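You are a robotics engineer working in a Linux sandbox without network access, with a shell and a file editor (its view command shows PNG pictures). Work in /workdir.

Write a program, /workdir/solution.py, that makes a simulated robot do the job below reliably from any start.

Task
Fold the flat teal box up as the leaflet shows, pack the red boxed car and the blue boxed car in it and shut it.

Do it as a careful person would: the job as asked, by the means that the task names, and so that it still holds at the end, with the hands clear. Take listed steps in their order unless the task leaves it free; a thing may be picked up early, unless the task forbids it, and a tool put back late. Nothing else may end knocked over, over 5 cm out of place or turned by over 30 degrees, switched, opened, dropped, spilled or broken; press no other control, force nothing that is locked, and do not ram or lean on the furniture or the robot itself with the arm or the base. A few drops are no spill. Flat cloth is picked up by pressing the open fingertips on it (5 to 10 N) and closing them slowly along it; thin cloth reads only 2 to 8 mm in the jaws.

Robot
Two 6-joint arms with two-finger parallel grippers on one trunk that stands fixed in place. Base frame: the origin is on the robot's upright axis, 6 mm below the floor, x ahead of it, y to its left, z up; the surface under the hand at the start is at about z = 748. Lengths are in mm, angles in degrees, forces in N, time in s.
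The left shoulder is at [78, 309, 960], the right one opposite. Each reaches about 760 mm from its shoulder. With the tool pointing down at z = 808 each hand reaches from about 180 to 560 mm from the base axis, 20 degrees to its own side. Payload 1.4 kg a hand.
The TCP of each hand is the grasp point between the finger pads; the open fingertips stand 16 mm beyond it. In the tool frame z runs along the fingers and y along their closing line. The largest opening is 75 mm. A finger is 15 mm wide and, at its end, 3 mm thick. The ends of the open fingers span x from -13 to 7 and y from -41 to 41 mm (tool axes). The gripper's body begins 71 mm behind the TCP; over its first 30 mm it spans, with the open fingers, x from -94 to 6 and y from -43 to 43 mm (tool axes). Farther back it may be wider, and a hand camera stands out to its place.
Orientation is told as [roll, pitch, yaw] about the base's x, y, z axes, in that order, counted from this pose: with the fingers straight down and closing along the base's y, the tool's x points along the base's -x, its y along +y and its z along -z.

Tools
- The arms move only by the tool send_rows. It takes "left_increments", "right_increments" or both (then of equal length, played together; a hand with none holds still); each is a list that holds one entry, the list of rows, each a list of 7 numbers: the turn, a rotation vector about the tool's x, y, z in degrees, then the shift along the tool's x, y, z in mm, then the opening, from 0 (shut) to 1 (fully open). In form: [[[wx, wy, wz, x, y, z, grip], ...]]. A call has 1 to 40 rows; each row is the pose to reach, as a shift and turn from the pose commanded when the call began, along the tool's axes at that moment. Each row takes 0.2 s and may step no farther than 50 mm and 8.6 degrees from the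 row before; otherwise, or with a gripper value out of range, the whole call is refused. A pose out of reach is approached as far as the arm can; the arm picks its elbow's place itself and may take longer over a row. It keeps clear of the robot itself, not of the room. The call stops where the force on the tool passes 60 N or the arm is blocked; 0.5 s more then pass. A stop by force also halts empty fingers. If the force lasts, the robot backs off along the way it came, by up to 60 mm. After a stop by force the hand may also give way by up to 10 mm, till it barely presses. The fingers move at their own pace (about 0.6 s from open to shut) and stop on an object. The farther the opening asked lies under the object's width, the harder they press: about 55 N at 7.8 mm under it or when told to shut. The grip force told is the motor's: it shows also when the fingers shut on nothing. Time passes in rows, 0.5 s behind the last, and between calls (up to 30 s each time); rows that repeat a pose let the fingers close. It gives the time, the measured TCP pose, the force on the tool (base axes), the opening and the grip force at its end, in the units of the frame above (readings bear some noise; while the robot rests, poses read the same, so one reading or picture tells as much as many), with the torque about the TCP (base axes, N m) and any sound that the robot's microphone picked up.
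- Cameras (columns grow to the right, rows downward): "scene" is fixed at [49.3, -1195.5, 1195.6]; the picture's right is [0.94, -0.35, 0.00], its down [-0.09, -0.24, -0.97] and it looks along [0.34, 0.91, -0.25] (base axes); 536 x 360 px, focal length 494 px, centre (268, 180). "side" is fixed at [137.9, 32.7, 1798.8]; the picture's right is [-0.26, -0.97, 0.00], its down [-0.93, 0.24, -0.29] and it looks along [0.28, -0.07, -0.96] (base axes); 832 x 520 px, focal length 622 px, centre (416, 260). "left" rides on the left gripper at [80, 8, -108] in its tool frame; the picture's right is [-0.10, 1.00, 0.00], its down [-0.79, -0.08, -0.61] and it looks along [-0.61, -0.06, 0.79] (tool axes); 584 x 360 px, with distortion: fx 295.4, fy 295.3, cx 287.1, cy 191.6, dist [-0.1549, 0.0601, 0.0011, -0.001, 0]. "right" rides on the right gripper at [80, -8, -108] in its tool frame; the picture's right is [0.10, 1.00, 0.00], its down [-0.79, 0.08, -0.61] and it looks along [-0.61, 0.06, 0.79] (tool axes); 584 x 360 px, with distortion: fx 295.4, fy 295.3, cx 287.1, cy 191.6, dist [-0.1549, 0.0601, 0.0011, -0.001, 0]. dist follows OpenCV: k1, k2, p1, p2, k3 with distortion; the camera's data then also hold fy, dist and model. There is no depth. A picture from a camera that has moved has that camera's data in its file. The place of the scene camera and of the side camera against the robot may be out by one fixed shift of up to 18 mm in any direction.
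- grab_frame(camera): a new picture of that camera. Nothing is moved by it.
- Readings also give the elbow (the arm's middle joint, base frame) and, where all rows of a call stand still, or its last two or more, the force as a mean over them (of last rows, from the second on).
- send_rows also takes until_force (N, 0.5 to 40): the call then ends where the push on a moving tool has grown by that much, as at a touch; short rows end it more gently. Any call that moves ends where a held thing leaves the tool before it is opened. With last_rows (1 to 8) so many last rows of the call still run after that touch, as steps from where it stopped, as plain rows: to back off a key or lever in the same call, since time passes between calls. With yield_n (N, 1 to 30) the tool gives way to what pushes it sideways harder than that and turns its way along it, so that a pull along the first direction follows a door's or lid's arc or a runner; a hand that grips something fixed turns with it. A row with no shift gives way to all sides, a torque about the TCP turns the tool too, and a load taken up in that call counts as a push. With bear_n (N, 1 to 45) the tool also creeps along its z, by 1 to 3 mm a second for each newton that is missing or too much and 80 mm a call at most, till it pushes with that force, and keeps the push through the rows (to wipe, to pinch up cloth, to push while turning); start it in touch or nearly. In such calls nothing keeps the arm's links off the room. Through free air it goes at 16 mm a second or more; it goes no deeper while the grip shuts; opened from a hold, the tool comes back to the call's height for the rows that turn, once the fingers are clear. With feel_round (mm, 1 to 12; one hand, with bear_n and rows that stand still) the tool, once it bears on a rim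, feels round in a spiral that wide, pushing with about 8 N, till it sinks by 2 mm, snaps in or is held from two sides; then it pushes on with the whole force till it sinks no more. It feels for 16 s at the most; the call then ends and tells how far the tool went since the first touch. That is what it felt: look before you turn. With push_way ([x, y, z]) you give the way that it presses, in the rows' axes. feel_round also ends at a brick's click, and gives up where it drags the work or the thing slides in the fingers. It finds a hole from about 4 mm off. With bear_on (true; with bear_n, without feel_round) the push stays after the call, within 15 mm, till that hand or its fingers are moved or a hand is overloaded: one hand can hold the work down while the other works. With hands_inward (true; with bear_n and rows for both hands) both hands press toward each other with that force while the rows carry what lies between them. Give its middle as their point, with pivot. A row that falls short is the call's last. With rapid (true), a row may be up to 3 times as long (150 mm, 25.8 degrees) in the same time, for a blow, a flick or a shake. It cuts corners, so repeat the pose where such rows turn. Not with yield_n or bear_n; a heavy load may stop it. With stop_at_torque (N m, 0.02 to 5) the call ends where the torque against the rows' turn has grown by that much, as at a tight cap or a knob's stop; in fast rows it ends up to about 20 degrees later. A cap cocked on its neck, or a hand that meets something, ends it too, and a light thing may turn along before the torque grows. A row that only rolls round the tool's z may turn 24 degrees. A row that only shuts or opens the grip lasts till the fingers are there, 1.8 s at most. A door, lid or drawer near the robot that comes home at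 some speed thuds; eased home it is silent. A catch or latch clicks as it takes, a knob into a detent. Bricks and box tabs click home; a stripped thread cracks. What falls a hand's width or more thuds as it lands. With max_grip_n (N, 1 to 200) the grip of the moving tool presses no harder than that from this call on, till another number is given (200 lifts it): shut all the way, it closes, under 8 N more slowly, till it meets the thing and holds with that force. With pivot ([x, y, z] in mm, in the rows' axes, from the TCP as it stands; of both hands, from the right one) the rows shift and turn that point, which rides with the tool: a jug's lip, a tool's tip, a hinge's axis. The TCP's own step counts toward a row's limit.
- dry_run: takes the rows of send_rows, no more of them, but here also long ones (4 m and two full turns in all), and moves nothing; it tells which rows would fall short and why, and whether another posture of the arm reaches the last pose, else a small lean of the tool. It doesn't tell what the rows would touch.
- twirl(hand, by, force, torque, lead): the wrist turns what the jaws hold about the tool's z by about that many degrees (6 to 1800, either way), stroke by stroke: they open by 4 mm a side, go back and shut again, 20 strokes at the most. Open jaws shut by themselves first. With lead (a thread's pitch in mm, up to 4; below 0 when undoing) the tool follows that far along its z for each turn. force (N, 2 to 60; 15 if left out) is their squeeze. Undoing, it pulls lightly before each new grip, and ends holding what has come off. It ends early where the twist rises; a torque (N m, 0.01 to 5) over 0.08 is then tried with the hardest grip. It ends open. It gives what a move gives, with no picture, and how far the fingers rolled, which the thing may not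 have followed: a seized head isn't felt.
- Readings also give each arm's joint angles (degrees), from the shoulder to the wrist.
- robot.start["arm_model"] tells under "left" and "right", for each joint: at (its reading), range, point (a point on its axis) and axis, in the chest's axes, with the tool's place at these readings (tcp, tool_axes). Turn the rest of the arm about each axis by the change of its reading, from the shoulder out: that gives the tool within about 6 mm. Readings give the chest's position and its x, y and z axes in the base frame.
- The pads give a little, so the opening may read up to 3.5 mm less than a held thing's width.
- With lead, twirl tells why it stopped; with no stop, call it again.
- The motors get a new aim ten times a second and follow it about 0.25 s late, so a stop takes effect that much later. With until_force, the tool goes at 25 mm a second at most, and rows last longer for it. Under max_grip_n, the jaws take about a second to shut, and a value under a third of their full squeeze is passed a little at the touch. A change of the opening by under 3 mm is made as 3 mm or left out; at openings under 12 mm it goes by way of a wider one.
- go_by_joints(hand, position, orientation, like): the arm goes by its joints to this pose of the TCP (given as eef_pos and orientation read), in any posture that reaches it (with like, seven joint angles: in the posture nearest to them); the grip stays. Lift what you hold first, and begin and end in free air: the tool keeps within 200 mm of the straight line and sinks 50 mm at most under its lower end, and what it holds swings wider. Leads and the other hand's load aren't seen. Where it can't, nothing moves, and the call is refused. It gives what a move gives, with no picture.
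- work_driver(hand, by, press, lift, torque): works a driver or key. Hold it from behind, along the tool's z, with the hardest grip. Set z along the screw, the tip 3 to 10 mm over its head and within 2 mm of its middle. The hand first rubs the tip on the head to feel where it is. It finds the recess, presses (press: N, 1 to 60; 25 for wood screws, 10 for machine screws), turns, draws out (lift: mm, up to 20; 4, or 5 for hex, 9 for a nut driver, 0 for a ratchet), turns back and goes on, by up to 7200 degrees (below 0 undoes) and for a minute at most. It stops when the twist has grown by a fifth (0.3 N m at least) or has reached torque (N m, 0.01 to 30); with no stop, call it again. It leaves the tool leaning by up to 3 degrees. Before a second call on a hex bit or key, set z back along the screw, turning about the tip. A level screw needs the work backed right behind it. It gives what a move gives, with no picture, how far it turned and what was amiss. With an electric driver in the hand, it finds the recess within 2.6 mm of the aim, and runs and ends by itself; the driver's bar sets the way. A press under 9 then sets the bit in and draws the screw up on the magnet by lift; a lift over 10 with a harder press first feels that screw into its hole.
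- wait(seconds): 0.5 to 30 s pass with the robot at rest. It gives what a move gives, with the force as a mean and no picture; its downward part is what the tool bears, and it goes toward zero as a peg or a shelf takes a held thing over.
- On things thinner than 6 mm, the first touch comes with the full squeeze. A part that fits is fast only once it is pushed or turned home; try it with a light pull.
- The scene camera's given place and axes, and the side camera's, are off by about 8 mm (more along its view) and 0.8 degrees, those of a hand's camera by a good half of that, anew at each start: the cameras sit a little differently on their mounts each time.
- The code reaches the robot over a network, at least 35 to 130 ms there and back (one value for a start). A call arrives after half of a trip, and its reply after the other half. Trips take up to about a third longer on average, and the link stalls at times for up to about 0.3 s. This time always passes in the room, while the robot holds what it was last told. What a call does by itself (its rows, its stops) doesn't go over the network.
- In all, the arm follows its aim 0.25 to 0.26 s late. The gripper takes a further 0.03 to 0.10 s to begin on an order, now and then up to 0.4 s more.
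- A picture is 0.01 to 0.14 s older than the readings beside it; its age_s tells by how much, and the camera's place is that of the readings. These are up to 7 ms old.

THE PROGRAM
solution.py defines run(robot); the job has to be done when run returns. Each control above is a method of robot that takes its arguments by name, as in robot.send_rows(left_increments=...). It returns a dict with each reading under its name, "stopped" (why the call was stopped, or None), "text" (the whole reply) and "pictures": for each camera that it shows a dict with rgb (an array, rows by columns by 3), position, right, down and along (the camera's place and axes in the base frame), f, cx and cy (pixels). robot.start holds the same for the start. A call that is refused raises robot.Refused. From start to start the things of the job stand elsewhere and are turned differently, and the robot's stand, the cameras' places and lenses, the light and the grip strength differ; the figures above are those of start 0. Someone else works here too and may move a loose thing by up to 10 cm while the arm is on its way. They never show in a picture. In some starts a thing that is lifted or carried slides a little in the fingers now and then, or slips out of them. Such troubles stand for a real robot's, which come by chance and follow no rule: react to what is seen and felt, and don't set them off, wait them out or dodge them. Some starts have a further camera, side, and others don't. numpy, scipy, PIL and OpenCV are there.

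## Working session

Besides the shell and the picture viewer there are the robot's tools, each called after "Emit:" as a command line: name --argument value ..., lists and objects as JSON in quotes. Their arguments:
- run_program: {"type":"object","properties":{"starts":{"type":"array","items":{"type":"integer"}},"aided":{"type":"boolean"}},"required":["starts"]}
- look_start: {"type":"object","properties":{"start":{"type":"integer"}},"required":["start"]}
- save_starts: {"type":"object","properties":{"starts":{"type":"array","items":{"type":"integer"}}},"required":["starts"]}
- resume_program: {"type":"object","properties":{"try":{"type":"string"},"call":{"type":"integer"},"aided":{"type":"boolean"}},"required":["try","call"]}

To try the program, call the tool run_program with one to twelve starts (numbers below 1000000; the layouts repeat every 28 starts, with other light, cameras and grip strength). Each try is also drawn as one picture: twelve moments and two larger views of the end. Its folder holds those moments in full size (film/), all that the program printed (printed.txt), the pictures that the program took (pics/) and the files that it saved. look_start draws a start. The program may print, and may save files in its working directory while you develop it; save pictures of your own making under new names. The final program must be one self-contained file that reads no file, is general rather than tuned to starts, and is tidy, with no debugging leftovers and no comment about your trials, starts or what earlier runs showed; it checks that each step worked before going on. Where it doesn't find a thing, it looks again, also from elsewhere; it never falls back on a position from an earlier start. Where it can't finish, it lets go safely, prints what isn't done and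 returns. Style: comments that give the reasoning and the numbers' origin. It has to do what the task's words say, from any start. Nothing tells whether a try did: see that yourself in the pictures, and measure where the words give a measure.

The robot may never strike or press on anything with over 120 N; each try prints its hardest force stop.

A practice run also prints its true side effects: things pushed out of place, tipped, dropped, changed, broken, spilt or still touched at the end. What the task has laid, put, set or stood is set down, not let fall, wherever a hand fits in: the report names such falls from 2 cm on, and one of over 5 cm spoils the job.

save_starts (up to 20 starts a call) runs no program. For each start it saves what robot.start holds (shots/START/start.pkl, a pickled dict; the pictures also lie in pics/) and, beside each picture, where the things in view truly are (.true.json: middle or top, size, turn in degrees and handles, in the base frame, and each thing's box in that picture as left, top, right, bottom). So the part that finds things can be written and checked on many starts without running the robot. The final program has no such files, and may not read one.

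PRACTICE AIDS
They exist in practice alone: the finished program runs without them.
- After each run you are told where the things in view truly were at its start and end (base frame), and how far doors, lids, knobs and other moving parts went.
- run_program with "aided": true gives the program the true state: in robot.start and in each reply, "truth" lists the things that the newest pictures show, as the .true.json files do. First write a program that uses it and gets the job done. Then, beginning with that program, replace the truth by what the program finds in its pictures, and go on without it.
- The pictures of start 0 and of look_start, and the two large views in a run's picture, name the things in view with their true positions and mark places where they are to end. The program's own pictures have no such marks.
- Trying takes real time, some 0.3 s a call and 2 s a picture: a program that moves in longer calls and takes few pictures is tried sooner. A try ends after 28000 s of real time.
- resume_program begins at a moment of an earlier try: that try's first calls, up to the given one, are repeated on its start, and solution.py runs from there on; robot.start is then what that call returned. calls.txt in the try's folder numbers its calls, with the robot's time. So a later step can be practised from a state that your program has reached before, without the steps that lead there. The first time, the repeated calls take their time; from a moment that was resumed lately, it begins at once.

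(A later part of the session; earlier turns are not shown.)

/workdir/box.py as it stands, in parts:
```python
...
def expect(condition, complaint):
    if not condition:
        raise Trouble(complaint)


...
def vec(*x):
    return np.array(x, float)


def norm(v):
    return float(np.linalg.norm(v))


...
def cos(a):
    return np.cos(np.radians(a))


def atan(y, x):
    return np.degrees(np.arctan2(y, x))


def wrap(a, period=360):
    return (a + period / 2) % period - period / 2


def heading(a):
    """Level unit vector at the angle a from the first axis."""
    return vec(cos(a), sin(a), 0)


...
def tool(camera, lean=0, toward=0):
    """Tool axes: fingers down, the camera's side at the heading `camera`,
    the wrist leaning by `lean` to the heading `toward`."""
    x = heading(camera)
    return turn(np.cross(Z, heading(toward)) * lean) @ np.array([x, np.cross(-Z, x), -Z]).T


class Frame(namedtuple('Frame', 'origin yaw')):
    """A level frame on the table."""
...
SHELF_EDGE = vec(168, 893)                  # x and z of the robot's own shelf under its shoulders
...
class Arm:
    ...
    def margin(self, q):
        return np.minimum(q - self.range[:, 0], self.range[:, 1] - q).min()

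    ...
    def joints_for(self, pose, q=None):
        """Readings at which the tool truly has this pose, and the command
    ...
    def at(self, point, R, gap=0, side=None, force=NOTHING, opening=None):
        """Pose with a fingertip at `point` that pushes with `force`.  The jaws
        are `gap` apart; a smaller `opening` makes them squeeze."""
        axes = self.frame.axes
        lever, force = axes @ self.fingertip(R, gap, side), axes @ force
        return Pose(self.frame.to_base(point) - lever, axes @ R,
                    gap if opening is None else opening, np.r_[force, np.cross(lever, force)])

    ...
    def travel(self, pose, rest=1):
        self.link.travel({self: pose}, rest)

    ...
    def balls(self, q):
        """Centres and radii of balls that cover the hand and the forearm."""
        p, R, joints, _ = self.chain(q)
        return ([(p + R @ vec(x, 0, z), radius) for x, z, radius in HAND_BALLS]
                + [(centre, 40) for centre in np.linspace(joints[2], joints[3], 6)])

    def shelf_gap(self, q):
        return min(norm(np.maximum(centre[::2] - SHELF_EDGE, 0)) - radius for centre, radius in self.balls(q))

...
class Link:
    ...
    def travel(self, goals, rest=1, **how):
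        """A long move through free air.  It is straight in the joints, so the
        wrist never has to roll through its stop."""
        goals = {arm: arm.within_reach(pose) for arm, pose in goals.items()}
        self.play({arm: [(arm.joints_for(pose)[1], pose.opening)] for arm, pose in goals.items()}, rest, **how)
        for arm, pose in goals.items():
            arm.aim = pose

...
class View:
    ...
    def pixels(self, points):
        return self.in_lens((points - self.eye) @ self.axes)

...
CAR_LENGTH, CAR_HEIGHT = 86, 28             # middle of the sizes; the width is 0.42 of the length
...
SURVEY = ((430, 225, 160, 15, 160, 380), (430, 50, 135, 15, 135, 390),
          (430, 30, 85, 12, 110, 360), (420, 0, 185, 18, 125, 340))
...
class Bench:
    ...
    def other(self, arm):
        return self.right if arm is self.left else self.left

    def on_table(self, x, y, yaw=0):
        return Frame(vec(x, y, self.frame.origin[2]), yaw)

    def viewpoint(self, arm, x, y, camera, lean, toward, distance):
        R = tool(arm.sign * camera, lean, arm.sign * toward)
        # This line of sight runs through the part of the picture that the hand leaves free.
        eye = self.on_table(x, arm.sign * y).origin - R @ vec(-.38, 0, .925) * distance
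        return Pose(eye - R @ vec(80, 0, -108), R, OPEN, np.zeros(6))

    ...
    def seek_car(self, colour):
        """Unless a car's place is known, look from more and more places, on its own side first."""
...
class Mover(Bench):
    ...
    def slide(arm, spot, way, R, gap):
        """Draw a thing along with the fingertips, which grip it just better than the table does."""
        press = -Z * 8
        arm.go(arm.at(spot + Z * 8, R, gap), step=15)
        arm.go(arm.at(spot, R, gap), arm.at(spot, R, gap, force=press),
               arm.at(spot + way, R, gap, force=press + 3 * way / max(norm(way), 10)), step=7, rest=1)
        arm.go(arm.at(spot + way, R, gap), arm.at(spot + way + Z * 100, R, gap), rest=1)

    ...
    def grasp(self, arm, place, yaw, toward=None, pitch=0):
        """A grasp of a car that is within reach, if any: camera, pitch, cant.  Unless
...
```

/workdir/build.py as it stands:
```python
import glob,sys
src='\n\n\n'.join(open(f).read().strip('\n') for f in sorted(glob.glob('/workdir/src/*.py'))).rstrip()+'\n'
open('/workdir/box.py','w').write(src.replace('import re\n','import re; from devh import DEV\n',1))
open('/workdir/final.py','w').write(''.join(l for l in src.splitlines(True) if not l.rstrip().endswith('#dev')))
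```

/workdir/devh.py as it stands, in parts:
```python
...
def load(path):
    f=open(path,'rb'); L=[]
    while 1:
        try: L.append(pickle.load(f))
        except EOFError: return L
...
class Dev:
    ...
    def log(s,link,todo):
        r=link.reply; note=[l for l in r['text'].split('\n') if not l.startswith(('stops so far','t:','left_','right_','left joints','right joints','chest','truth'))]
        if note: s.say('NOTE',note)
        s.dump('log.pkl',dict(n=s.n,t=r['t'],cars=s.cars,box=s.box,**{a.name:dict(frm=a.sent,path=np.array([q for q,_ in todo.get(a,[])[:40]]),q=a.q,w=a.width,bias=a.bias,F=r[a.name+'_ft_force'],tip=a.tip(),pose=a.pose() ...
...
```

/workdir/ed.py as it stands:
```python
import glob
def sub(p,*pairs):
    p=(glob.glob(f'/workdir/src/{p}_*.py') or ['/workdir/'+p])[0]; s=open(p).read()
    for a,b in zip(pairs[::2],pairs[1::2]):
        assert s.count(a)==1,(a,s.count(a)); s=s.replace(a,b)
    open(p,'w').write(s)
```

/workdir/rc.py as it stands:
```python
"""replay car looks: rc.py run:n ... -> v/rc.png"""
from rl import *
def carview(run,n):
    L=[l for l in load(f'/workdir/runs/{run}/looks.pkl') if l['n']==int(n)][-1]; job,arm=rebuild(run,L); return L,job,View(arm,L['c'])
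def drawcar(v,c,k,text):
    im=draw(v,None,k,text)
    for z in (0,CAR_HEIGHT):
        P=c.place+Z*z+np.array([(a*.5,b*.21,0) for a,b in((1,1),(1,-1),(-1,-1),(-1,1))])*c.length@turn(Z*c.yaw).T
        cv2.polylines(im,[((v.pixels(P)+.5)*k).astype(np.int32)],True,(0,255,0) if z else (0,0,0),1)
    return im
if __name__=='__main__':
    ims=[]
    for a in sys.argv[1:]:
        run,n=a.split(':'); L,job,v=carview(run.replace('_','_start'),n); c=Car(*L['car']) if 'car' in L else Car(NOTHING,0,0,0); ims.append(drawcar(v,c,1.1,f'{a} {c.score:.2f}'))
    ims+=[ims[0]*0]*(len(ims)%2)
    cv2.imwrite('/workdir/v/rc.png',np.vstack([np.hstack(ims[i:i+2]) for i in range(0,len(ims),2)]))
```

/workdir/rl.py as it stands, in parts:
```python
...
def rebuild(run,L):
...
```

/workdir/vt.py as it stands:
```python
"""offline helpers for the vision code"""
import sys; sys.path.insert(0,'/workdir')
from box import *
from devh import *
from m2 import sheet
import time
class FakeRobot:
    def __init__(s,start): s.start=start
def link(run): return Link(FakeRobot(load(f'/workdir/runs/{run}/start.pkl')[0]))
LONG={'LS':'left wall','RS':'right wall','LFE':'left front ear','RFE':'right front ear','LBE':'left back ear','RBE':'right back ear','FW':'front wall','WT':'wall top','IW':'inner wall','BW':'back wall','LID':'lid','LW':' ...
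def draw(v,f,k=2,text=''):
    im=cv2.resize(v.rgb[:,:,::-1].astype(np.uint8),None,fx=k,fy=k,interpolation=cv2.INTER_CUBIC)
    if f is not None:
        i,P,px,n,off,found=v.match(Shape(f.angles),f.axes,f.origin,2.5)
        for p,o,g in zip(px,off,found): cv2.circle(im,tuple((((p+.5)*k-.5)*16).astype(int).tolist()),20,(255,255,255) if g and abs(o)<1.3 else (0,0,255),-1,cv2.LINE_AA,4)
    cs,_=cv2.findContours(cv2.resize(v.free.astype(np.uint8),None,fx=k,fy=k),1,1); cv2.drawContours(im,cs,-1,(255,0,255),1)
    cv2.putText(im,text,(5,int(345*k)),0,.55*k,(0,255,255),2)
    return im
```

```bash
cd /workdir && cat src/b_*.py; sed -n '/def tool/,/^def /p' src/a_*.py
```

```text
# -------------------------------------------------------------------- arms

Pose = namedtuple('Pose', 'p R opening wrench')
OPEN = 75.0
TIP = 16.0                                  # fingertips beyond the TCP
STIFFNESS = vec(80, 80, 80, 10, 10, 10)     # N m/rad: deflection against force read
LEAD = 182                                  # a command 200 mm ahead of the tool counts as blocked
# Balls that cover a hand: x, z (tool frame) and radius.
HAND_BALLS = ((-20, -25, 45), (-44, -65, 62), (-44, -130, 42), (-44, -180, 45), (85, -120, 28), (35, -140, 25))
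SHELF_EDGE = vec(168, 893)                  # x and z of the robot's own shelf under its shoulders
MID_POSTURE = vec(25, 40, 95, 45, 90, 0)
# Spread of an arm's errors: joint zeros (degrees), joint scales (degrees per
# radian), sag (degrees per N m), and the camera's mount (mm, degrees).
ERROR_SPREAD = vec(1.5, 1.5, 1.5, 4, 2, 4, .5, 1, .5, .5, .5, .2,
                   .001, .08, .1, .4, .6, .1, 4, 4, 4, .4, .4, .4)


def braced(hold, push):
    """The hold, taking up most of the level part of the other hand's push."""
    force = -0.8 * push.wrench[:3] * (1, 1, 0)
    return hold._replace(wrench=hold.wrench + np.r_[force, np.cross(push.p - hold.p, force) * Z])


class Arm:
    """Kinematics, calibration and commanded state of one arm."""

    JOINTS = [0, 1, 3, 4, 5, 6]             # the third reading is a fixed joint
    neighbour = ()                          # the other arm where it parks
    shift = NOTHING                         # of the whole arm, from the calibration

    def __init__(self, link, name):
        self.link, self.name = link, name
        self.sign = 1 if name == 'left' else -1
        start = link.reply
        model, chest = start['arm_model'][name], vec(*start['chest position'])
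        self.zero, self.range, points, axes = (
            np.array(model[k], float)[self.JOINTS] for k in ('at', 'range', 'point', 'axis'))
        self.points = points + chest
        self.axes = axes / np.linalg.norm(axes, axis=1, keepdims=True)
        self.tcp = vec(*model['tcp']) + chest
        self.tool_axes = Rotation.from_matrix(np.array(model['tool_axes']).T).as_matrix()
        self.mid_load = self.own_weight(MID_POSTURE)
        self.errors = np.zeros(len(ERROR_SPREAD))
        self.frame = Frame(NOTHING, 0.0)    # the box frame as this arm sees it
        self.q = self.zero
        self.read(start)
        self.bias = np.zeros(6)
        self.rebase(min(OPEN, self.width))

    # Kinematics

    def chain(self, q):
        """TCP, tool axes, and a point and the axis of each joint."""
        R, t, points, axes = np.eye(3), NOTHING, [], []
        for point, axis, angle in zip(self.points, self.axes, q - self.zero):
            points.append(R @ point + t)
            axes.append(R @ axis)
            R = R @ turn(axis * angle)
            t = points[-1] - R @ point
        return R @ self.tcp + t, R @ self.tool_axes, np.array(points), np.array(axes)

    def jacobian(self, q):
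        p, _, points, axes = self.chain(q)
        return np.vstack([np.cross(axes, p - points).T, axes.T])

    def inverse(self, p, R, q=None):
        """Joint angles for a tool pose, and how far they miss it."""
        if q is None:
            swing = atan(*(p - self.points[0])[1::-1])
            roll = self.sign * wrap(atan(R[1, 0], R[0, 0]) - swing - 180)
            q = vec(-self.sign * swing, 35, 90, 50, 90, roll)
        scale = vec(1, 1, 1, 200, 200, 200)  # a radian counts as 200 mm
        for _ in range(60):
            p_now, R_now = self.chain(q)[:2]
            miss = scale * np.r_[p - p_now, np.radians(rotvec(R @ R_now.T))]
            if norm(miss) < 0.03:
                break
            J = scale[:, None] * self.jacobian(q)
            step = np.degrees(np.linalg.solve(J.T @ J + 25 * np.eye(6), J.T @ miss))
            q = q + step * min(1, 20 / abs(step).max())
        return q, norm(miss)

    def margin(self, q):
        return np.minimum(q - self.range[:, 0], self.range[:, 1] - q).min()

    # Calibration: true joint angles = readings + zero, scale and sag errors

    def own_weight(self, q):
        """Joint torques from rough link masses; only their trend matters."""
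        p, R, at, axes = self.chain(q)
        centres = np.array([(at[1] + at[2]) / 2, (at[2] + at[3]) / 2, (at[3] + at[4]) / 2,
                            at[4], p + R @ vec(-40, 0, -85)])
        kg = vec(1, 1, .4, .4, .8)
        moments = [kg[max(j - 1, 0):] @ (centres[max(j - 1, 0):] - at[j]) for j in range(6)]
        return np.sum(axes * np.cross(moments, -9.81e-3 * Z), axis=1)

    def error_terms(self, q):
        return np.array([np.ones(6), np.radians(q - MID_POSTURE), self.own_weight(q) - self.mid_load])

    def offset(self, q):
        return (self.errors[:18].reshape(3, 6) * self.error_terms(q)).sum(0)

    def pose(self, q=None):
        """Where the tool truly is, now or at other readings."""
        q = self.q if q is None else q
        p, R = self.chain(q + self.offset(q))[:2]
        return p + self.shift, R

    def mount(self, errors=None):
        """The camera's place and axes in the tool frame."""
        errors = self.errors if errors is None else errors
        axes = turn(Z * (90 + 5.59 * self.sign)) @ turn(U * -37.76)
        return vec(80, 8 * self.sign, -108) + errors[18:21], axes @ turn(errors[21:])

    def joints_for(self, pose, q=None):
        """Readings at which the tool truly has this pose, and the command
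        that also makes it push with the pose's wrench."""
        true, miss = self.inverse(pose.p - self.shift, pose.R, None if q is None else q + self.offset(q))
        q = true - self.offset(true - self.offset(true))
        J = self.jacobian(q)
        give = J.T @ pose.wrench / 1000 / STIFFNESS
        for share in np.linspace(1, 0.6, 17):           # the robot won't aim into its own body
            command = q + self.bias + share * np.degrees(give) * LEAD / max(LEAD, norm(J[:3] @ give))
            if not give.any() or self.shelf_gap(command) > 0:
                break
        expect(miss < 1 and self.margin(command) > 1, f'the {self.name} hand cannot reach {pose.p.round()}')
        return q, command

    def within_reach(self, pose):
        """The pose, leaning toward the shoulder about the fingertips if the arm is too short for it."""
        axis = np.cross(Z, heading(atan(*(self.points[0] - pose.p)[1::-1])))
        for lean in range(0, 17, 2):
            R = turn(axis * lean) @ pose.R
            leaning = pose._replace(p=pose.p + TIP * (pose.R - R)[:, 2], R=R)
            with suppress(Trouble):
                if all(self.margin(q) > 2 and q[2] > 12 for q in self.joints_for(leaning)):
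                    return leaning
        return pose

    # State

    def read(self, reply):
        self.reading = vec(*reply[self.name + '_eef_pos']), vec(*reply[self.name + '_orientation'])
        R = Rotation.from_euler('xyz', self.reading[1], degrees=True).as_matrix() @ tool(180)
        # The pose is told more finely than the joint angles are.
        self.q = self.inverse(self.reading[0], R, vec(*reply[self.name + '_joint angles'])[self.JOINTS])[0]
        self.width, self.squeeze = reply[self.name + '_grip_width'], reply[self.name + '_finger_force']

    def rebase(self, opening):
        """The robot now commands the measured pose."""
        self.sent = self.q
        self.aim = Pose(*self.pose(), opening, np.zeros(6))

    def recalibrate(self, errors, shift):
        self.errors, self.shift = errors, shift
        self.aim = Pose(*self.pose(self.sent - self.bias), self.aim.opening, np.zeros(6))

    def trim(self):
        """In free air, take part of the gap between command and reading into
        later commands; the rest is joint friction, which changes sides."""
        self.bias = self.bias + 0.4 * (self.sent - self.q - self.bias)

    # Poses and moves in the box frame

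    @staticmethod
    def fingertip(R, gap, side):
        """From the TCP to the point between the fingertips, or to the tip of
        the finger that lies toward `side`."""
        return R @ vec(0, 0 if side is None else np.sign(R[:, 1] @ side) * (gap / 2 + 1), TIP)

    def at(self, point, R, gap=0, side=None, force=NOTHING, opening=None):
        """Pose with a fingertip at `point` that pushes with `force`.  The jaws
        are `gap` apart; a smaller `opening` makes them squeeze."""
        axes = self.frame.axes
        lever, force = axes @ self.fingertip(R, gap, side), axes @ force
        return Pose(self.frame.to_base(point) - lever, axes @ R,
                    gap if opening is None else opening, np.r_[force, np.cross(lever, force)])

    def tip(self, side=None):
        p, R = self.pose()
        return self.frame.from_base(p) + self.fingertip(self.frame.axes.T @ R, self.width, side)

    def go(self, *poses, **how):
        self.link.move({self: poses}, **how)

    def travel(self, pose, rest=1):
        self.link.travel({self: pose}, rest)

    def jaws(self, opening, grip=None, rest=0):
        self.go(self.aim._replace(opening=opening), grip=grip, rest=rest)

    def nip(self, order):
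        """Shut to an opening from well apart, since smaller changes are left out."""
        self.jaws(order + 7)
        self.jaws(order)
        return self.width

    def feel_shut(self, width, force):
        """Shut on a frail thing, a millimetre farther each time, until it is held with `force`.

        A force limit will not do: the jaws keep it in steps of 3 mm, which
        crush a weak carton.  They also take such a step where they end 0.5 mm
        short of an order.  As they travel whole millimetres from where they
        last touched, the order has to be the widest that gives its millimetre.
        """
        order = None
        for _ in range(18):
            if order is None or self.squeeze > 0.35:
                free = self.nip(width + 2)
                order = free + 0.25
                for more in (0.25, 0.12, 0.06):
                    order += more * (self.nip(order + more) < free + 0.5)
                expect(self.width < order + 1.1, 'what is between the fingers stands askew')
                order -= 2.05
            order -= 1
            width = self.nip(order)
            DEV.say('nip', round(order, 2), width, self.squeeze)  #dev
            if self.squeeze > force:
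                return
        raise Trouble('nothing is between the fingers')

    @property
    def holding(self):
        return self.squeeze > 0.8 and self.width > 1

    def shove(self, point, way, R, force, limit, gap, side, holds=()):
        """Push a fingertip to a point, harder along `way` while it lags, up to
        `limit` N.  Returns the force that it took; the arm gives 5 mm per N.
        `holds` has the arm and pose of a hand that keeps the box from sliding."""
        for _ in range(5):
            push = self.at(point, R, gap, side, way * force)
            self.link.move({self: [push], **{arm: [braced(hold, push)] for arm, hold in holds}}, step=6, rest=1)
            lag, before = (point - self.tip(side)) @ way, force
            DEV.note(f'shove {force:.1f} lag {lag:.1f} {point}', self, side)  #dev
            force = min(limit, force + np.clip(lag / 5, -1, 2))
            if force < before + 0.5:
                break
        return force

    def balls(self, q):
        """Centres and radii of balls that cover the hand and the forearm."""
        p, R, joints, _ = self.chain(q)
        return ([(p + R @ vec(x, 0, z), radius) for x, z, radius in HAND_BALLS]
                + [(centre, 40) for centre in np.linspace(joints[2], joints[3], 6)])

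    def shelf_gap(self, q):
        return min(norm(np.maximum(centre[::2] - SHELF_EDGE, 0)) - radius for centre, radius in self.balls(q))

    def can_reach(self, *poses, elbow=5):
        """With room to spare in the joints, the elbow bent, and clear of the shelf and the parked arm."""
        def clear(q):
            return self.shelf_gap(q) > 8 and all(norm(a - b) > r + s + 50
                                                 for (a, r), (b, s) in product(self.balls(q), self.neighbour))

        try:
            return all(self.margin(q) > 5 and q[2] > elbow and clear(q)
                       for pose in poses for q in self.joints_for(pose))
        except Trouble:
            return False


class Link:
    """Turns poses into rows, and keeps track of what the robot was told."""

    def __init__(self, robot):
        self.robot, self.reply = robot, robot.start
        self.arms = Arm(self, 'left'), Arm(self, 'right')
        self.clicks = 0

    def call(self, control, **arguments):
        try:
            self.reply = getattr(self.robot, control)(**arguments)
        except self.robot.Refused as refusal:
            raise Trouble(f'{control} was refused: {refusal}') from None
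        self.clicks += sum(sounds.count('click') for sounds in re.findall('heard:.*', self.reply['text']))
        for arm in self.arms:
            arm.read(self.reply)

    def wait(self, seconds):
        self.call('wait', seconds=seconds)

    def picture(self, arm):
        return self.robot.grab_frame(camera=arm.name)['pictures'][arm.name]

    def move(self, ways, step=30, swing=7, rest=0, **how):
        """Straight lines through the poses of each arm, in step with each
        other.  A row spans `step` mm, `swing` degrees and 2.5 N at most."""
        ways = {arm: [arm.within_reach(pose) for pose in way] for arm, way in ways.items()}
        paths = {arm: [arm.aim] for arm in ways}
        for k in range(max(map(len, ways.values()))):
            legs = {arm: (paths[arm][-1], way[min(k, len(way) - 1)]) for arm, way in ways.items()}
            rows = max(max(norm(b.p - a.p) / step, norm(rotvec(a.R.T @ b.R)) / swing,
                           norm((b.wrench - a.wrench)[:3]) / 2.5, 1) for a, b in legs.values())
            for arm, (a, b) in legs.items():
                paths[arm] += [Pose(a.p + t * (b.p - a.p), a.R @ turn(t * rotvec(a.R.T @ b.R)),
                                    a.opening + t * (b.opening - a.opening),
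                                    a.wrench + t * (b.wrench - a.wrench))
                               for t in np.linspace(0, 1, int(np.ceil(rows - 1e-6)) + 1)[1:]]
        commands = {}
        for arm, path in paths.items():
            q, commands[arm] = arm.q, []
            for pose in path[1:]:
                q, command = arm.joints_for(pose, q)
                commands[arm].append((command, pose.opening))
        self.play(commands, rest, **how)
        for arm, path in paths.items():
            arm.aim = path[-1]

    def travel(self, goals, rest=1, **how):
        """A long move through free air.  It is straight in the joints, so the
        wrist never has to roll through its stop."""
        goals = {arm: arm.within_reach(pose) for arm, pose in goals.items()}
        self.play({arm: [(arm.joints_for(pose)[1], pose.opening)] for arm, pose in goals.items()}, rest, **how)
        for arm, pose in goals.items():
            arm.aim = pose

    @staticmethod
    def spaced(commands):
        """The joint commands, with more between those too far apart for a row."""
        rows = {arm: [(arm.sent, None)] for arm in commands}
        for step in zip(*commands.values()):
            rates = [arm.jacobian(q) @ (end - rows[arm][-1][0]) for arm, (end, _) in zip(rows, step)
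                     for q in np.linspace(rows[arm][-1][0], end, 3)]
            count = 1 + int(max(max(norm(np.radians(r[:3])) / 33, norm(r[3:]) / 7.3) for r in rates))
            for arm, (end, opening) in zip(rows, step):
                rows[arm] += [(q, opening) for q in np.linspace(rows[arm][-1][0], end, count + 1)[1:]]
        return {arm: rows[arm][1:] for arm in rows}

    def play(self, commands, rest=0, grip=None):
        """Send joint commands as rows, 40 to a call."""
        todo = self.spaced({arm: rows + rows[-1:] * rest for arm, rows in commands.items()})
        options, stops = {} if grip is None else {'max_grip_n': grip}, 0
        holding = [arm for arm in self.arms if arm.holding]
        while any(todo.values()):
            self.call('send_rows', **options, **{
                arm.name + '_increments': [self.increments(arm, rows[:40])] for arm, rows in todo.items()})
            DEV.log(self, todo)  #dev
            stop = re.search('.*commanded pose is now the measured|.*out of reach.*', self.reply['text'])
            if not stop:
                for arm, rows in todo.items():
                    arm.sent, todo[arm] = rows[:40][-1][0], rows[40:]
                continue
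            why, row = stop[0], re.search(r'row (\d+)', stop[0])
            todo = {arm: rows[min(int(row[1]), len(rows)) - 1 if row else 0:] for arm, rows in todo.items()}
            for arm in todo if 'out of reach' in why else self.arms:
                arm.rebase(arm.aim.opening)
                if 'out of reach' in why:   # the command stays close to the row that fell short
                    arm.sent = todo[arm][0][0]
            # Go on where a row was missed by next to nothing, or the hands still hold what they held.
            harmless = 'short by 0.0 mm' in why or 'held thing' in why and all(arm.holding for arm in holding)
            stops += 1
            expect(stops < 5 and row and harmless, why)
            for arm in todo:
                self.resync(arm)
            todo = self.spaced(todo)

    @staticmethod
    def increments(arm, rows):
        p0, R0 = arm.chain(arm.sent)[:2]
        poses = [(arm.chain(q), np.clip(opening / OPEN, 0, 1)) for q, opening in rows]
        return [np.r_[rotvec(R0.T @ R), R0.T @ (p - p0), grip].tolist() for (p, R, _, _), grip in poses]

    def resync(self, arm):
        """Rows are relative, so a call that is cut short leaves the commanded pose
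        in doubt.  An absolute move to where the hand is makes it known again."""
        q = arm.q
        self.call('go_by_joints', hand=arm.name, position=arm.reading[0].tolist(),
                  orientation=arm.reading[1].tolist(), like=list(self.reply[arm.name + '_joint angles']))
        arm.rebase(arm.aim.opening)
        arm.sent = q


def tool(camera, lean=0, toward=0):
    """Tool axes: fingers down, the camera's side at the heading `camera`,
    the wrist leaning by `lean` to the heading `toward`."""
    x = heading(camera)
    return turn(np.cross(Z, heading(toward)) * lean) @ np.array([x, np.cross(-Z, x), -Z]).T


class Frame(namedtuple('Frame', 'origin yaw')):
    """A level frame on the table."""

    @property
    def axes(self):
        return turn(Z * self.yaw)

    def to_base(self, p):
        return self.origin + np.asarray(p, float) @ self.axes.T

    def from_base(self, p):
        return (p - self.origin) @ self.axes
```

```bash
cd /workdir && cat > st_draw.py <<'E'
"""find the draw_out events in all logs: a car close to the robot that moves while the jaws are shut"""
import glob,sys,numpy as np
from devh import load
for f in sorted(glob.glob('runs/*/log.pkl'),key=lambda s:int(s.split('/')[1].split('_')[0])):
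    if int(f.split('/')[1].split('_')[0])<int(sys.argv[1]): continue
    try: L=load(f)
    except Exception as e: continue
    last={}
    for i,l in enumerate(L):
        for h in ('left','right'):
            if h not in l or 'pose' not in l[h]: continue
            p,R=l[h]['pose']; 
            lean=np.degrees(np.arccos(-R[2,2])); t=p+16*R[:,2]
            if abs(t[1])>130 and t[0]<330 and t[2]<800 and l[h]['w']<1 and 38<lean<50 and R[0,2]<-0.55:
                cars=[(np.round(c['centre']).tolist(),round(c['yaw']),c.get('tilt')) for c in l.get('cars',[]) if abs(c['centre'][1]-t[1])<100]
                print(f.split('/')[1],l['n'],h,t.round(),cars)
E
python st_draw.py 60; grep -n "" runs/122_start414/calls.txt | sed -n '585,596p' | cut -c1-200
```

```text
122_start414 537 right [ 177. -289.  790.] [([168.0, -282.0, 763.0], -90, 0)]
122_start414 538 right [ 295. -285.  755.] [([198.0, -282.0, 767.0], -90, 90)]
122_start414 565 right [ 206. -288.  791.] [([198.0, -282.0, 767.0], -90, 90)]
585:585 1004.4 s send_rows
586:586 1004.5 s grab_frame
587:587 1007.8 s send_rows
588:588 1007.9 s grab_frame
589:589 1010.8 s send_rows
590:590 1010.9 s grab_frame
591:591 1016.9 s send_rows
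592:592 1017.0 s grab_frame
593:593 1023.2 s send_rows
594:594 1023.4 s grab_frame
595:595 1030.5 s send_rows
596:596 1030.6 s grab_frame
```

```bash
cd /workdir && cat > st_cars.py <<'E'
import glob,json,numpy as np
seen={}
for f in sorted(glob.glob('shots/*/pics/*.true.json')):
    s=int(f.split('/')[1])
    T=json.load(open(f)); T=T if isinstance(T,list) else T.get('things',T)
    for t in T:
        if isinstance(t,dict) and t.get('name')=='boxed car': seen[(s,round(t['centre'][1]))]=t
for k,t in sorted(seen.items()):
    print(k[0],np.round(t['centre']),round(t['yaw']),t.get('tilt'),t.get('size'))
E
python st_cars.py | awk '{printf "%s | ", $0; if (NR%2==0) print ""}' | cut -c1-200 | head -60
```

```text
0 [ 489. -230.  760.] -131 0 [85.0, 35.0, 27.0] | 0 [387. 179. 760.] -87 0 [85.0, 35.0, 27.0] | 
1 [ 481. -252.  751.] -96 1 [83.0, 35.0, 26.0] | 1 [324. 232. 750.] -9 0 [83.0, 35.0, 26.0] | 
2 [ 282. -123.  747.] -169 0 [86.0, 36.0, 30.0] | 2 [374. 375. 747.] -167 0 [86.0, 36.0, 30.0] | 
3 [ 335. -150.  755.] 76 0 [83.0, 35.0, 30.0] | 3 [386. 266. 755.] -136 0 [83.0, 35.0, 30.0] | 
4 [ 424. -173.  749.] -78 0 [91.0, 38.0, 28.0] | 4 [287. 291. 749.] -170 0 [91.0, 38.0, 28.0] | 
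5 [ 394. -236.  756.] -73 0 [93.0, 39.0, 26.0] | 5 [456. 181. 756.] -36 0 [93.0, 39.0, 26.0] | 
6 [ 303. -311.  751.] -69 1 [79.0, 33.0, 29.0] | 6 [379. 178. 750.] -63 0 [79.0, 33.0, 29.0] | 
7 [ 303. -206.  745.] 164 0 [91.0, 38.0, 28.0] | 7 [394. 193. 745.] 61 0 [91.0, 38.0, 28.0] | 
8 [ 518. -223.  753.] -34 0 [80.0, 34.0, 30.0] | 8 [377. 239. 753.] 134 0 [80.0, 34.0, 30.0] | 
9 [ 377. -180.  752.] 25 0 [81.0, 34.0, 27.0] | 9 [446. 237. 752.] 171 0 [81.0, 34.0, 27.0] | 
10 [ 398. -154.  747.] -94 0 [89.0, 37.0, 30.0] | 10 [372. 260. 747.] 45 0 [89.0, 37.0, 30.0] | 
11 [ 559. -209.  760.] 80 1 [91.0, 38.0, 28.0] | 11 [522. 270. 759.] 51 0 [91.0, 38.0, 28.0] | 
12 [ 397. -258.  747.] -84 0 [83.0, 35.0, 27.0] | 12 [435. 141. 747.] 158 0 [83.0, 35.0, 27.0] | 
13 [ 343. -238.  752.] 57 0 [82.0, 34.0, 29.0] | 13 [397. 241. 752.] 119 0 [82.0, 34.0, 29.0] | 
14 [311. -27. 754.] 141 0 [90.0, 38.0, 28.0] | 14 [502. 323. 755.] -118 1 [90.0, 38.0, 28.0] | 
15 [479. -92. 755.] 3 0 [87.0, 37.0, 28.0] | 15 [302. 301. 755.] -27 0 [87.0, 37.0, 28.0] | 
16 [ 332. -304.  747.] 126 0 [93.0, 39.0, 26.0] | 16 [474. 129. 747.] -169 0 [93.0, 39.0, 26.0] | 
17 [ 265. -247.  761.] 58 0 [82.0, 34.0, 27.0] | 17 [398. 164. 761.] 133 0 [82.0, 34.0, 27.0] | 
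18 [ 359. -219.  747.] 114 1 [86.0, 36.0, 28.0] | 18 [300. 221. 746.] 164 0 [86.0, 36.0, 28.0] | 
19 [ 313. -111.  756.] 173 0 [93.0, 39.0, 30.0] | 19 [415. 380. 756.] 46 0 [93.0, 39.0, 30.0] | 
20 [ 426. -188.  756.] 161 0 [89.0, 37.0, 30.0] | 20 [461. 234. 756.] 92 0 [89.0, 37.0, 30.0] | 
21 [ 581. -139.  752.] -36 0 [82.0, 34.0, 28.0] | 21 [333. 281. 752.] -123 0 [82.0, 34.0, 28.0] | 
22 [ 258. -304.  763.] 173 0 [81.0, 34.0, 26.0] | 22 [271. 186. 763.] -84 0 [81.0, 34.0, 26.0] | 
23 [ 378. -188.  751.] -164 0 [93.0, 39.0, 27.0] | 23 [359. 291. 751.] -158 0 [93.0, 39.0, 27.0] | 
24 [ 345. -285.  755.] -118 0 [92.0, 38.0, 27.0] | 24 [331. 243. 756.] 18 2 [92.0, 38.0, 27.0] | 
25 [ 362. -146.  750.] 77 0 [87.0, 36.0, 26.0] | 25 [300. 368. 750.] -48 0 [87.0, 36.0, 26.0] | 
26 [ 463. -257.  759.] -145 0 [91.0, 38.0, 30.0] | 26 [457. 216. 760.] -52 1 [91.0, 38.0, 30.0] | 
27 [ 365. -216.  758.] 68 0 [82.0, 34.0, 30.0] | 27 [465. 217. 758.] -138 0 [82.0, 34.0, 30.0] | 
```

```bash
cd /workdir && python st_draw.py 0 | head -20; cat > st_tilt.py <<'E'
import glob,sys,numpy as np
from devh import load
n=0
for f in sorted(glob.glob('runs/*/log.pkl'),key=lambda s:int(s.split('/')[1].split('_')[0])):
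    try: L=load(f)
    except Exception as e: continue
    if not any(l.get('cars') for l in L): continue
    n+=1; last=None
    for l in L:
        for c in l.get('cars',[]):
            if c.get('tilt',0)>40:
                k=(round(c['tilt']/20))
                if k!=last: print(f.split('/')[1],l['n'],np.round(c['centre']),c['tilt']); last=k
print(n)
E
python st_tilt.py
```

```text
122_start414 538 [ 198. -282.  767.] 90
43Traceback (most recent call last):
  File "/workdir/st_draw.py", line 11, in <module>
    if h not in l or 'pose' not in l[h]: continue
                     ^^^^^^^^^^^^^^^^^^
ValueError: The truth value of an array with more than one element is ambiguous. Use a.any() or a.all()
```

```bash
cd /workdir && cat dry4.py; cat rl.py | head -30
```

```text
import dry2
from dry2 import *
dry2.ALL=False
for s in map(int,sys.argv[1:]):
  for d,a in ((100,0),(100,45),(100,90),(50,45),(25,20),(18,24),(60,90),(100,-45),(70,-20)):
    def mv(j):
        c=j.cars['blue']; j.cars['blue']=c._replace(place=c.place+heading(a)*d); dry2.rep.clear(); print('== move',d,a,j.under_lid(j.cars['blue']))
    go(s,list(STEPS[1:8])+[('mv',mv),STEPS[8]])
"""replay looks: rl.py run:n run:n ... -> v/rl.png"""
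from vt import *
import box
def rebuild(run,L):
    job=Job(FakeRobot(load(f'/workdir/runs/{run}/start.pkl')[0]))
    for a,(q,w,e) in zip(job.arms,L['arms']): a.q,a.width,a.errors=q,w,e
    job.arms[L['h']=='right'].shift=L.get('shift',NOTHING)
    job.frame=Frame(*L['frame']); job.angles=dict(L['angles']); job.unsure=dict(L['unsure']); job.link.picture=lambda a:L['c']
    DEV.dry=True; DEV.box=L['box']; DEV.ang=L['ang']
    try: DEV.off=pickle.load(open(f'/workdir/runs/{run}/state_1.pkl','rb'))[3]
    except Exception:
        import glob; g=glob.glob(f'/workdir/runs/*_{run.split("_")[1]}/state_*.pkl'); DEV.off=pickle.load(open(sorted(g)[-1],'rb'))[3] if g else None
    return job,job.arms[L['h']=='right']
def replay(run,L):
    job,arm=rebuild(run,L); got=[]
    DEV.look=lambda j,v,f,t:got.append((v,f))
    try: job.look(arm)
    except Trouble as e: pass
    return job,*got[-1]
if __name__=='__main__':
    ims=[]
    for a in sys.argv[1:]:
        run,n=a.split(':'); run=run if 'start' in run else run.replace('_','_start'); L=[l for l in load(f'/workdir/runs/{run}/looks.pkl') if l['n']==int(n)][-1]
        job,v,f=replay(run,L); ims.append(draw(v,f,1.3,f'{a} {f.share:.2f}/{f.found} {DEV.rel(f.frame)}'))
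    ims+=[ims[0]*0]*(len(ims)%2 if len(ims)>1 else 0)
    cv2.imwrite('/workdir/v/rl.png',np.vstack([np.hstack(ims[i:i+2]) for i in range(0,len(ims),2)]))
```

```bash
cd /workdir && cat > t_draw.py <<'E'
from rl import *
run='122_start414'; L=[l for l in load(f'runs/{run}/looks.pkl') if l['n']==534][-1]; job,arm=rebuild(run,L)
for a in job.arms: a.neighbour=job.other(a).balls(job.other(a).joints_for(job.viewpoint(job.other(a),*SURVEY[0]))[0])
arm=job.right
for y in (-120,-180,-240,-300,-360):
  print('y',y)
  for x in (150,170,190,210,230,250):
    row=[]
    for yaw in range(0,180,15):
        p=job.on_table(x,y).origin; g=job.grasp(arm,p,yaw,264,8)
        row.append(f'{g[1]:3.0f}/{g[2]:3.0f}' if g else '   --  ')
    arm.frame,R=Frame(p,0),tool(150*arm.sign,44); spot=vec(-14,0,CAR_HEIGHT); way=U*(275-x)
    out=[]
    for pose in (arm.at(spot+way+Z*80,R),arm.at(spot+Z*8,R),arm.at(spot,R,force=-Z*8),arm.at(spot+way,R,force=-Z*8+U*3)):
        try: q,c=arm.joints_for(pose); out.append(f'{arm.margin(c):.0f}:{arm.shelf_gap(q):.0f}:{arm.shelf_gap(c):.0f}')
        except Trouble: out.append('X')
    print(x,*row,'|',*out)
E
python t_draw.py
```

```text
y -120
150    --      --      --      --      --      --      --      --      --      --      --      --   | X 24:-33:-33 31:-33:-22 14:92:121
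170    --      --      --      --      --      --      --      --      --      --      --      --   | X 21:-13:-13 31:-13:5 14:92:121
190    --      --      --      --      --      --      --      --      --      --      --      --   | X 17:7:7 27:7:25 14:92:121
210    --      --      --   -24/ -3 -16/  4 -14/ 10    --      --      --      --      --      --   | X 14:27:27 24:27:46 14:92:121
230    --      --   -23/ -9 -16/ -1  -8/  4   1/  4   2/  5  -0/ 14  13/-14    --      --      --   | X 10:47:47 20:47:65 14:92:121
250 -15/-14 -20/-14 -15/ -6  -8/  0   0/  2   8/ -0   8/ -0   8/ -0   8/ -0   8/  8  13/ 14    --   | X 6:67:67 16:67:85 14:92:121
y -180
150    --      --      --      --      --      --      --      --      --      --      --      --   | X 27:-34:-34 33:-34:-22 18:91:121
170    --      --      --      --      --      --      --      --      --      --      --      --   | X 23:-14:-14 34:-14:8 18:91:121
190    --      --      --      --      --      --      --      --      --      --      --      --   | X 20:6:6 31:6:28 18:91:121
210    --      --      --   -24/  4 -14/  9 -11/ 14    --      --      --      --      --      --   | X 17:26:26 27:26:47 18:91:121
230    --   -22/-11 -24/ -3 -16/  4  -7/  7   2/  5   3/  7  11/ -8   9/-14    --      --      --   | X 13:46:46 24:46:67 18:91:121
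250 -19/-14 -15/ -7 -16/ -1  -8/  4   1/  4   8/ -0   8/ -0   8/ -0   8/  8  10/  8  -7/-14 -14/-14 | X 10:66:66 20:66:87 18:91:121
y -240
150    --      --      --      --      --      --      --      --      --      --      --      --   | X 28:-36:-36 35:-36:-21 20:90:120
170    --      --      --      --      --      --      --      --      --      --      --      --   | X 25:-16:-16 36:-16:10 20:90:120
190    --      --      --      --      --      --      --      --      --      --      --      --   | X 21:5:5 33:5:29 20:90:120
210    --      --   -24/  5 -21/ 13 -11/ 14    --      --      --      --      --      --      --   | X 18:25:25 29:25:49 20:90:120
230 -22/-11 -24/ -2 -23/  6 -14/ 10  -4/ 10   3/  7   5/  8   9/ -8   5/-14  -6/-14 -13/-14 -18/-14 | X 15:45:45 26:45:68 20:90:120
250 -15/ -7 -16/ -1 -15/  5  -6/  7   2/  5   8/ -0   8/ -0   8/ -0  10/  8   1/-14  -8/-14 -12/-13 | X 11:65:65 22:65:88 20:90:120
y -300
150    --      --      --      --      --      --      --      --      --      --      --      --   | X 28:-37:-37 36:-37:-21 21:89:119
170    --      --      --      --      --      --      --      --      --      --      --      --   | X 25:-17:-17 37:-17:11 21:89:119
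190    --      --      --      --      --      --      --      --      --      --      --      --   | X 22:3:3 33:3:30 21:89:119
210    --      --      --      --      --      --      --      --    -4/-14 -15/-14 -20/-14 -23/ -8 | X 19:23:23 30:23:49 21:89:119
230 -24/  0 -23/  8 -20/ 14  -9/ 14   0/ 14   6/  8   8/  8   6/ -8  -0/-14  -9/-14 -13/-12 -23/ -8 | X 16:44:44 27:44:68 21:89:119
250 -16/  0 -15/  6 -13/ 12  -3/ 11   4/  7   8/ -0   8/ -0   8/ -0   4/ -7  -3/-11 -13/-12 -15/ -6 | X 12:64:64 23:64:88 21:89:119
y -360
150    --      --      --      --      --      --      --      --      --      --      --      --   | X 28:-38:-38 36:-38:-22 21:88:116
170    --      --      --      --      --      --      --      --      --      --      --      --   | X 25:-18:-18 36:-18:9 21:88:116
190    --      --      --      --      --      --      --      --      --      --      --      --   | X 22:2:2 33:2:28 21:88:116
210    --      --      --      --      --      --      --   -11/-14 -11/-14 -21/-13 -24/ -5    --   | X 19:22:22 30:22:47 21:88:116
230 -22/ 11    --      --      --     2/ 14   9/  8  11/  8   3/ -7  -4/-10 -14/-10 -16/ -4 -24/  2 | X 16:43:43 27:43:67 21:88:116
250 -15/  7 -19/ 14  -8/ 14   1/ 14   6/  8   8/ -0   8/ -0   8/  0   2/ -5  -6/ -7 -15/ -5 -16/  1 | X 12:63:63 23:63:86 21:88:116
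```

```bash
cd /workdir && cat > t_shelf.py <<'E'
from rc import *
ims=[]
for n in (534,541,532,569):
    L,job,v=carview('122_start414',n); k=1.1
    im=np.ascontiguousarray(np.clip((v.rgb/255)**0.5*255,0,255).astype(np.uint8)[...,::-1]); im=cv2.resize(im,None,fx=k,fy=k)
    for z,col in ((893,(0,255,0)),(830,(0,255,255)),(790,(0,0,255)),(752,(255,0,0))):
        P=np.array([(168,y,z) for y in range(-420,-100,20)],float)
        for p in v.pixels(P):
            if np.all(np.isfinite(p)) and abs(p).max()<2000: cv2.circle(im,tuple(((p+.5)*k).astype(int).tolist()),2,col,-1)
    ims.append(im); print(v.eye)
cv2.imwrite('v/a.png',np.vstack([np.hstack(ims[i:i+2]) for i in range(0,len(ims),2)]))
E
python t_shelf.py
```

```text
[ 350.7 -315.5 1074.4]
[ 269.9 -387.8  929.7]
[ 325.5 -335.7 1042.8]
[ 278.9 -385.6  930.8]
```

View /workdir/v/a.png

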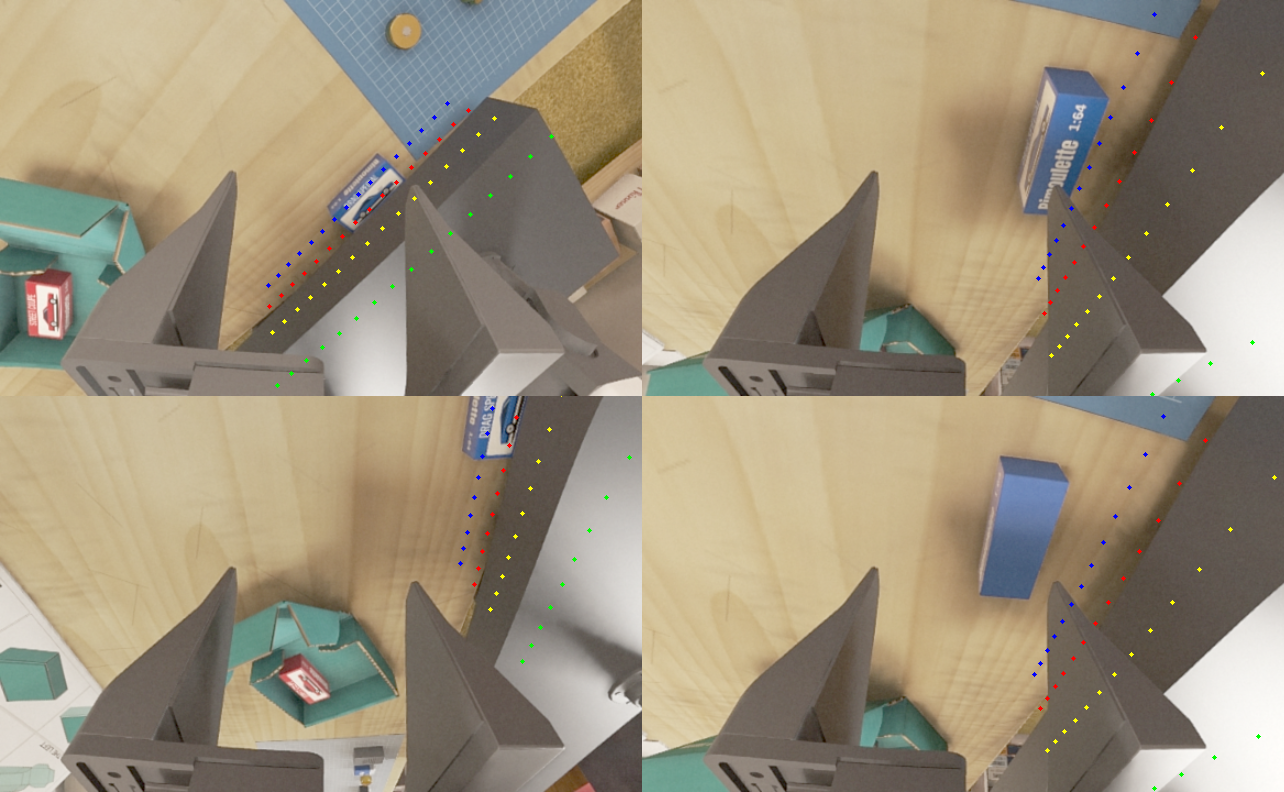

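```bash
cd /workdir && python - <<'E'
from ed import sub
sub('h', '''        """Slide a car out from under the robot's shelf by the far end of its top."""
        car = self.cars[colour]
        expect(car.place[0] < SHELF_EDGE[0] + 90, f'the {colour} car is out of reach')
        arm.frame, R = Frame(car.place, 0), tool(150 * arm.sign, 44)
        spot, way = heading(car.yaw) * cos(car.yaw) * 26 + vec(4, 0, CAR_HEIGHT), U * (275 - car.place[0])
        arm.travel(arm.at(spot + way + Z * 80, R))
        self.slide(arm, spot, way, R, 0)
        self.cars[colour] = car._replace(place=car.place + 0.85 * way)
''', '''        """Slide a car away from the robot's shelf by its top.  Drawn sideways, it would roll
        over, so the less far the fingers get behind its middle, the more it goes lengthways."""
        car = self.cars[colour]
        expect(car.place[0] < SHELF_EDGE[0] + 90, f'the {colour} car is out of reach')
        arm.frame, R = Frame(car.place, 0), tool(150 * arm.sign, 44, 20 * arm.sign)
        behind = np.clip(car.place[0] - SHELF_EDGE[0] - 8, -6, 10)
        wish, limit = vec(275, 265 * arm.sign) - car.place[:2], 36 + 2.4 * behind
        off = wrap(atan(*wish[::-1]) - car.yaw, 180)
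        way = heading(atan(*wish[::-1]) - off + np.clip(off, -limit, limit)) * min(norm(wish), 75 + 2 * behind)
        spot = vec(-behind, 0, CAR_HEIGHT)
        arm.travel(arm.at(spot + vec(wish[0], 0, 80), R))
        self.cars[colour] = car._replace(score=0)
        self.slide(arm, spot, way, R, 0)
        self.seek_car(colour)
''')
E
python build.py; cat dry2.py | head -120
```

```text
"""offline run of the job on perfect arms: reach, shelf, table, hand-hand, hand-box and hand-room clearance"""
import sys,os,pickle,traceback; sys.path.insert(0,'/workdir'); os.makedirs('/tmp/dry',exist_ok=True); os.chdir('/tmp/dry')
import geo,lay,box
from box import *
from devh import *
from scipy.spatial import cKDTree
DEV.dry=True; DEV.car=lambda *a:0; DEV.peek=lambda *a:0; rep={}; MIN={}; rows=[0,0,0]
def boxgap(job,P):
    sh=Shape(job.angles); Q=job.frame.from_base(P); best=(99,'')
    for (n,p),R,t in zip(PANELS.items(),sh.R,sh.t):
        if 'slot' in n or 'tab' in n or (p.corners@R.T+t)[:,2].max()<8: continue
        best=min(best,((((Q-t)@R)@p.normals.T-p.limits).max(1).min(),n))
    return best
def thinggap(P):
    best=(99,'')
    for t in OTHERS:
        if 'size' not in t or 'centre' not in t: continue
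        d=abs(Frame(vec(*t['centre']),t['yaw']).from_base(P))-vec(*t['size'])/2
        if 'leaflet' in t['name']: Q=Frame(vec(*t['centre']),t['yaw']+90).from_base(P); d[:,1]=np.maximum(d[:,1],(-96.5-Q[:,0])*cos(27)+(Q[:,2]+132)*sin(27))
        best=min(best,((np.linalg.norm(np.maximum(d,0),axis=1)+np.minimum(d.max(1),0)).min(),t['name']))
    return best
def play(l,commands,rest=0,grip=None,loaded=False):
    st=[f for f in traceback.extract_stack() if f.filename.endswith('box.py')]; ln=' '.join(f'{f.name}:{f.lineno}' for f in st if f.name not in('go','move','travel','jaws')); trav=any(f.name=='travel' for f in st)
    N=len(next(iter(commands.values()))); rows[0]+=N+rest; rows[1]+=1
    for k in range(N):
        for a,c in commands.items(): a.sent=c[k][0]; a.q=TRUE.get(c[k][0].tobytes(),c[k][0]); a.width=max(c[k][1],HELD.get(a,0))
        if k%2 and k<N-1: continue
        C={a:geo.arm(a.name,a.q,a.width) for a in l.arms}; S={a:np.concatenate(geo.arm(a.name,a.sent,a.width)) for a in l.arms}; M={a:np.concatenate(C[a]) for a in C}
        hh=min(cKDTree(M[l.arms[0]]).query(M[l.arms[1]])[0].min(),cKDTree(S[l.arms[0]]).query(S[l.arms[1]])[0].min()+5); z=JOB.frame.origin[2]
        for a in commands:
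            d=min(geo.slab(X[a]+[0,0,dz]) for X in(M,S) for dz in((731-z,751-z) if ALL else (0,))); tb=C[a][1][:,2].min()-z; m=a.margin(a.sent)
            rm=(geo.room(M[a],z),'') if ALL and not any(w in ln for w in('lay_out','pack')) else thinggap(M[a]); bx=boxgap(JOB,M[a] if trav else C[a][1]) if 'carry:' not in ln else (99,'')
            V_={'joint':m-4,'shelf':d-10,'hands':hh-25,'table':tb-10,'room '+rm[1]:rm[0]-8,'box '+bx[1]:bx[0]-8}; bad=min(V_.values())
            for n,v in V_.items():
                if v<MIN.get(n,(99,))[0] and 'park' not in ln: MIN[n]=(round(v),ln.split()[-1]+a.name[0])
            if bad<rep.get((ln,a.name),(0,))[0]: rep[ln,a.name]=(bad,f'{ln} {a.name[0]} {k}/{N} tip{JOB.frame.from_base(a.pose()[0]+16*a.pose()[1][:,2]).round()} '+(f'q{a.sent.round()} ' if m<4 else '')+' '.join(f'{n}{v:.0f}' for n,v in V_.items() if v<0))
TRUE={}; HELD={}; jf=Arm.joints_for
def joints_for(s,pose,q=None): q,c=jf(s,pose,q); TRUE[c.tobytes()]=q; return q,c
Arm.joints_for=joints_for; Link.play=play; Arm.trim=lambda s:0; Link.wait=lambda s,t:0; Link.picture=lambda s,a:rows.__setitem__(2,rows[2]+1); box.expect=lambda c,m:0; box.View=lambda *a:0
def look(s,arm,*a,**k): arm.frame=s.frame; s.unsure={}; rows[2]+=1
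Arm.feel_shut=lambda s,w,f:s.jaws(35); Arm.within_reach=lambda s,p:p; Job.check_shut=lambda s:0
Bench.look=look; Mover.slip=lambda *a:NOTHING; box.find_car=lambda views,colour,near,r:JOB.cars[colour]._replace(score=1) if r!=35 else Car(near,atan(*JOB.arm_for(colour).aim.R[1::-1,0]),86,1.*(near[2]<JOB.frame.origin[2]+30))
cc=Mover.carry_car
def carry_car(s,arm,*a): HELD[arm]=36; cc(s,arm,*a); HELD.clear()
Mover.carry_car=carry_car
class R: pass
def go(s,stages):
    global JOB,OTHERS
    R.start=pickle.load(open(f'/workdir/shots/{s}/start.pkl','rb')); JOB=j=Job(R); j.frame,cars,OTHERS=lay.things(s); rep.clear(); j.edge=int(os.environ.get('EDGE',0)); j.frame=Frame(j.frame.origin-Z*1.5,j.frame.yaw)
    j.cars={c:Car(j.on_table(*t['centre'][:2]).origin,t['yaw'],86,1) for c,t in zip(('red','blue'),cars)}; j.park(*j.arms)
    try:
        base=list(OTHERS)
        for name,f in stages:
            OTHERS[:]=base+[dict(name=c+' car',centre=k.place+Z*14,size=[92,39,30],yaw=k.yaw) for c,k in j.cars.items() if name[:4] in('fold','roll')]
            f(j)
    except Trouble as e: print(s,'TROUBLE',e,[f'{f.name}:{f.lineno}' for f in traceback.extract_tb(e.__traceback__)][1:4])
    for v in rep.values(): print(s,v[1])
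if __name__=='__main__':
    ALL=len(sys.argv)<2
    if ALL: go(6,STEPS[1:]); print('rows,calls,pictures',rows,'time',rows[0]*.2+rows[1]*.6)
    elif sys.argv[1]=='full':
        for s in map(int,sys.argv[2:]): go(s,STEPS[1:])
    else:
        for s in (range(28) if sys.argv[1]=='all' else map(int,sys.argv[1:])): go(s,STEPS[1:2])
```

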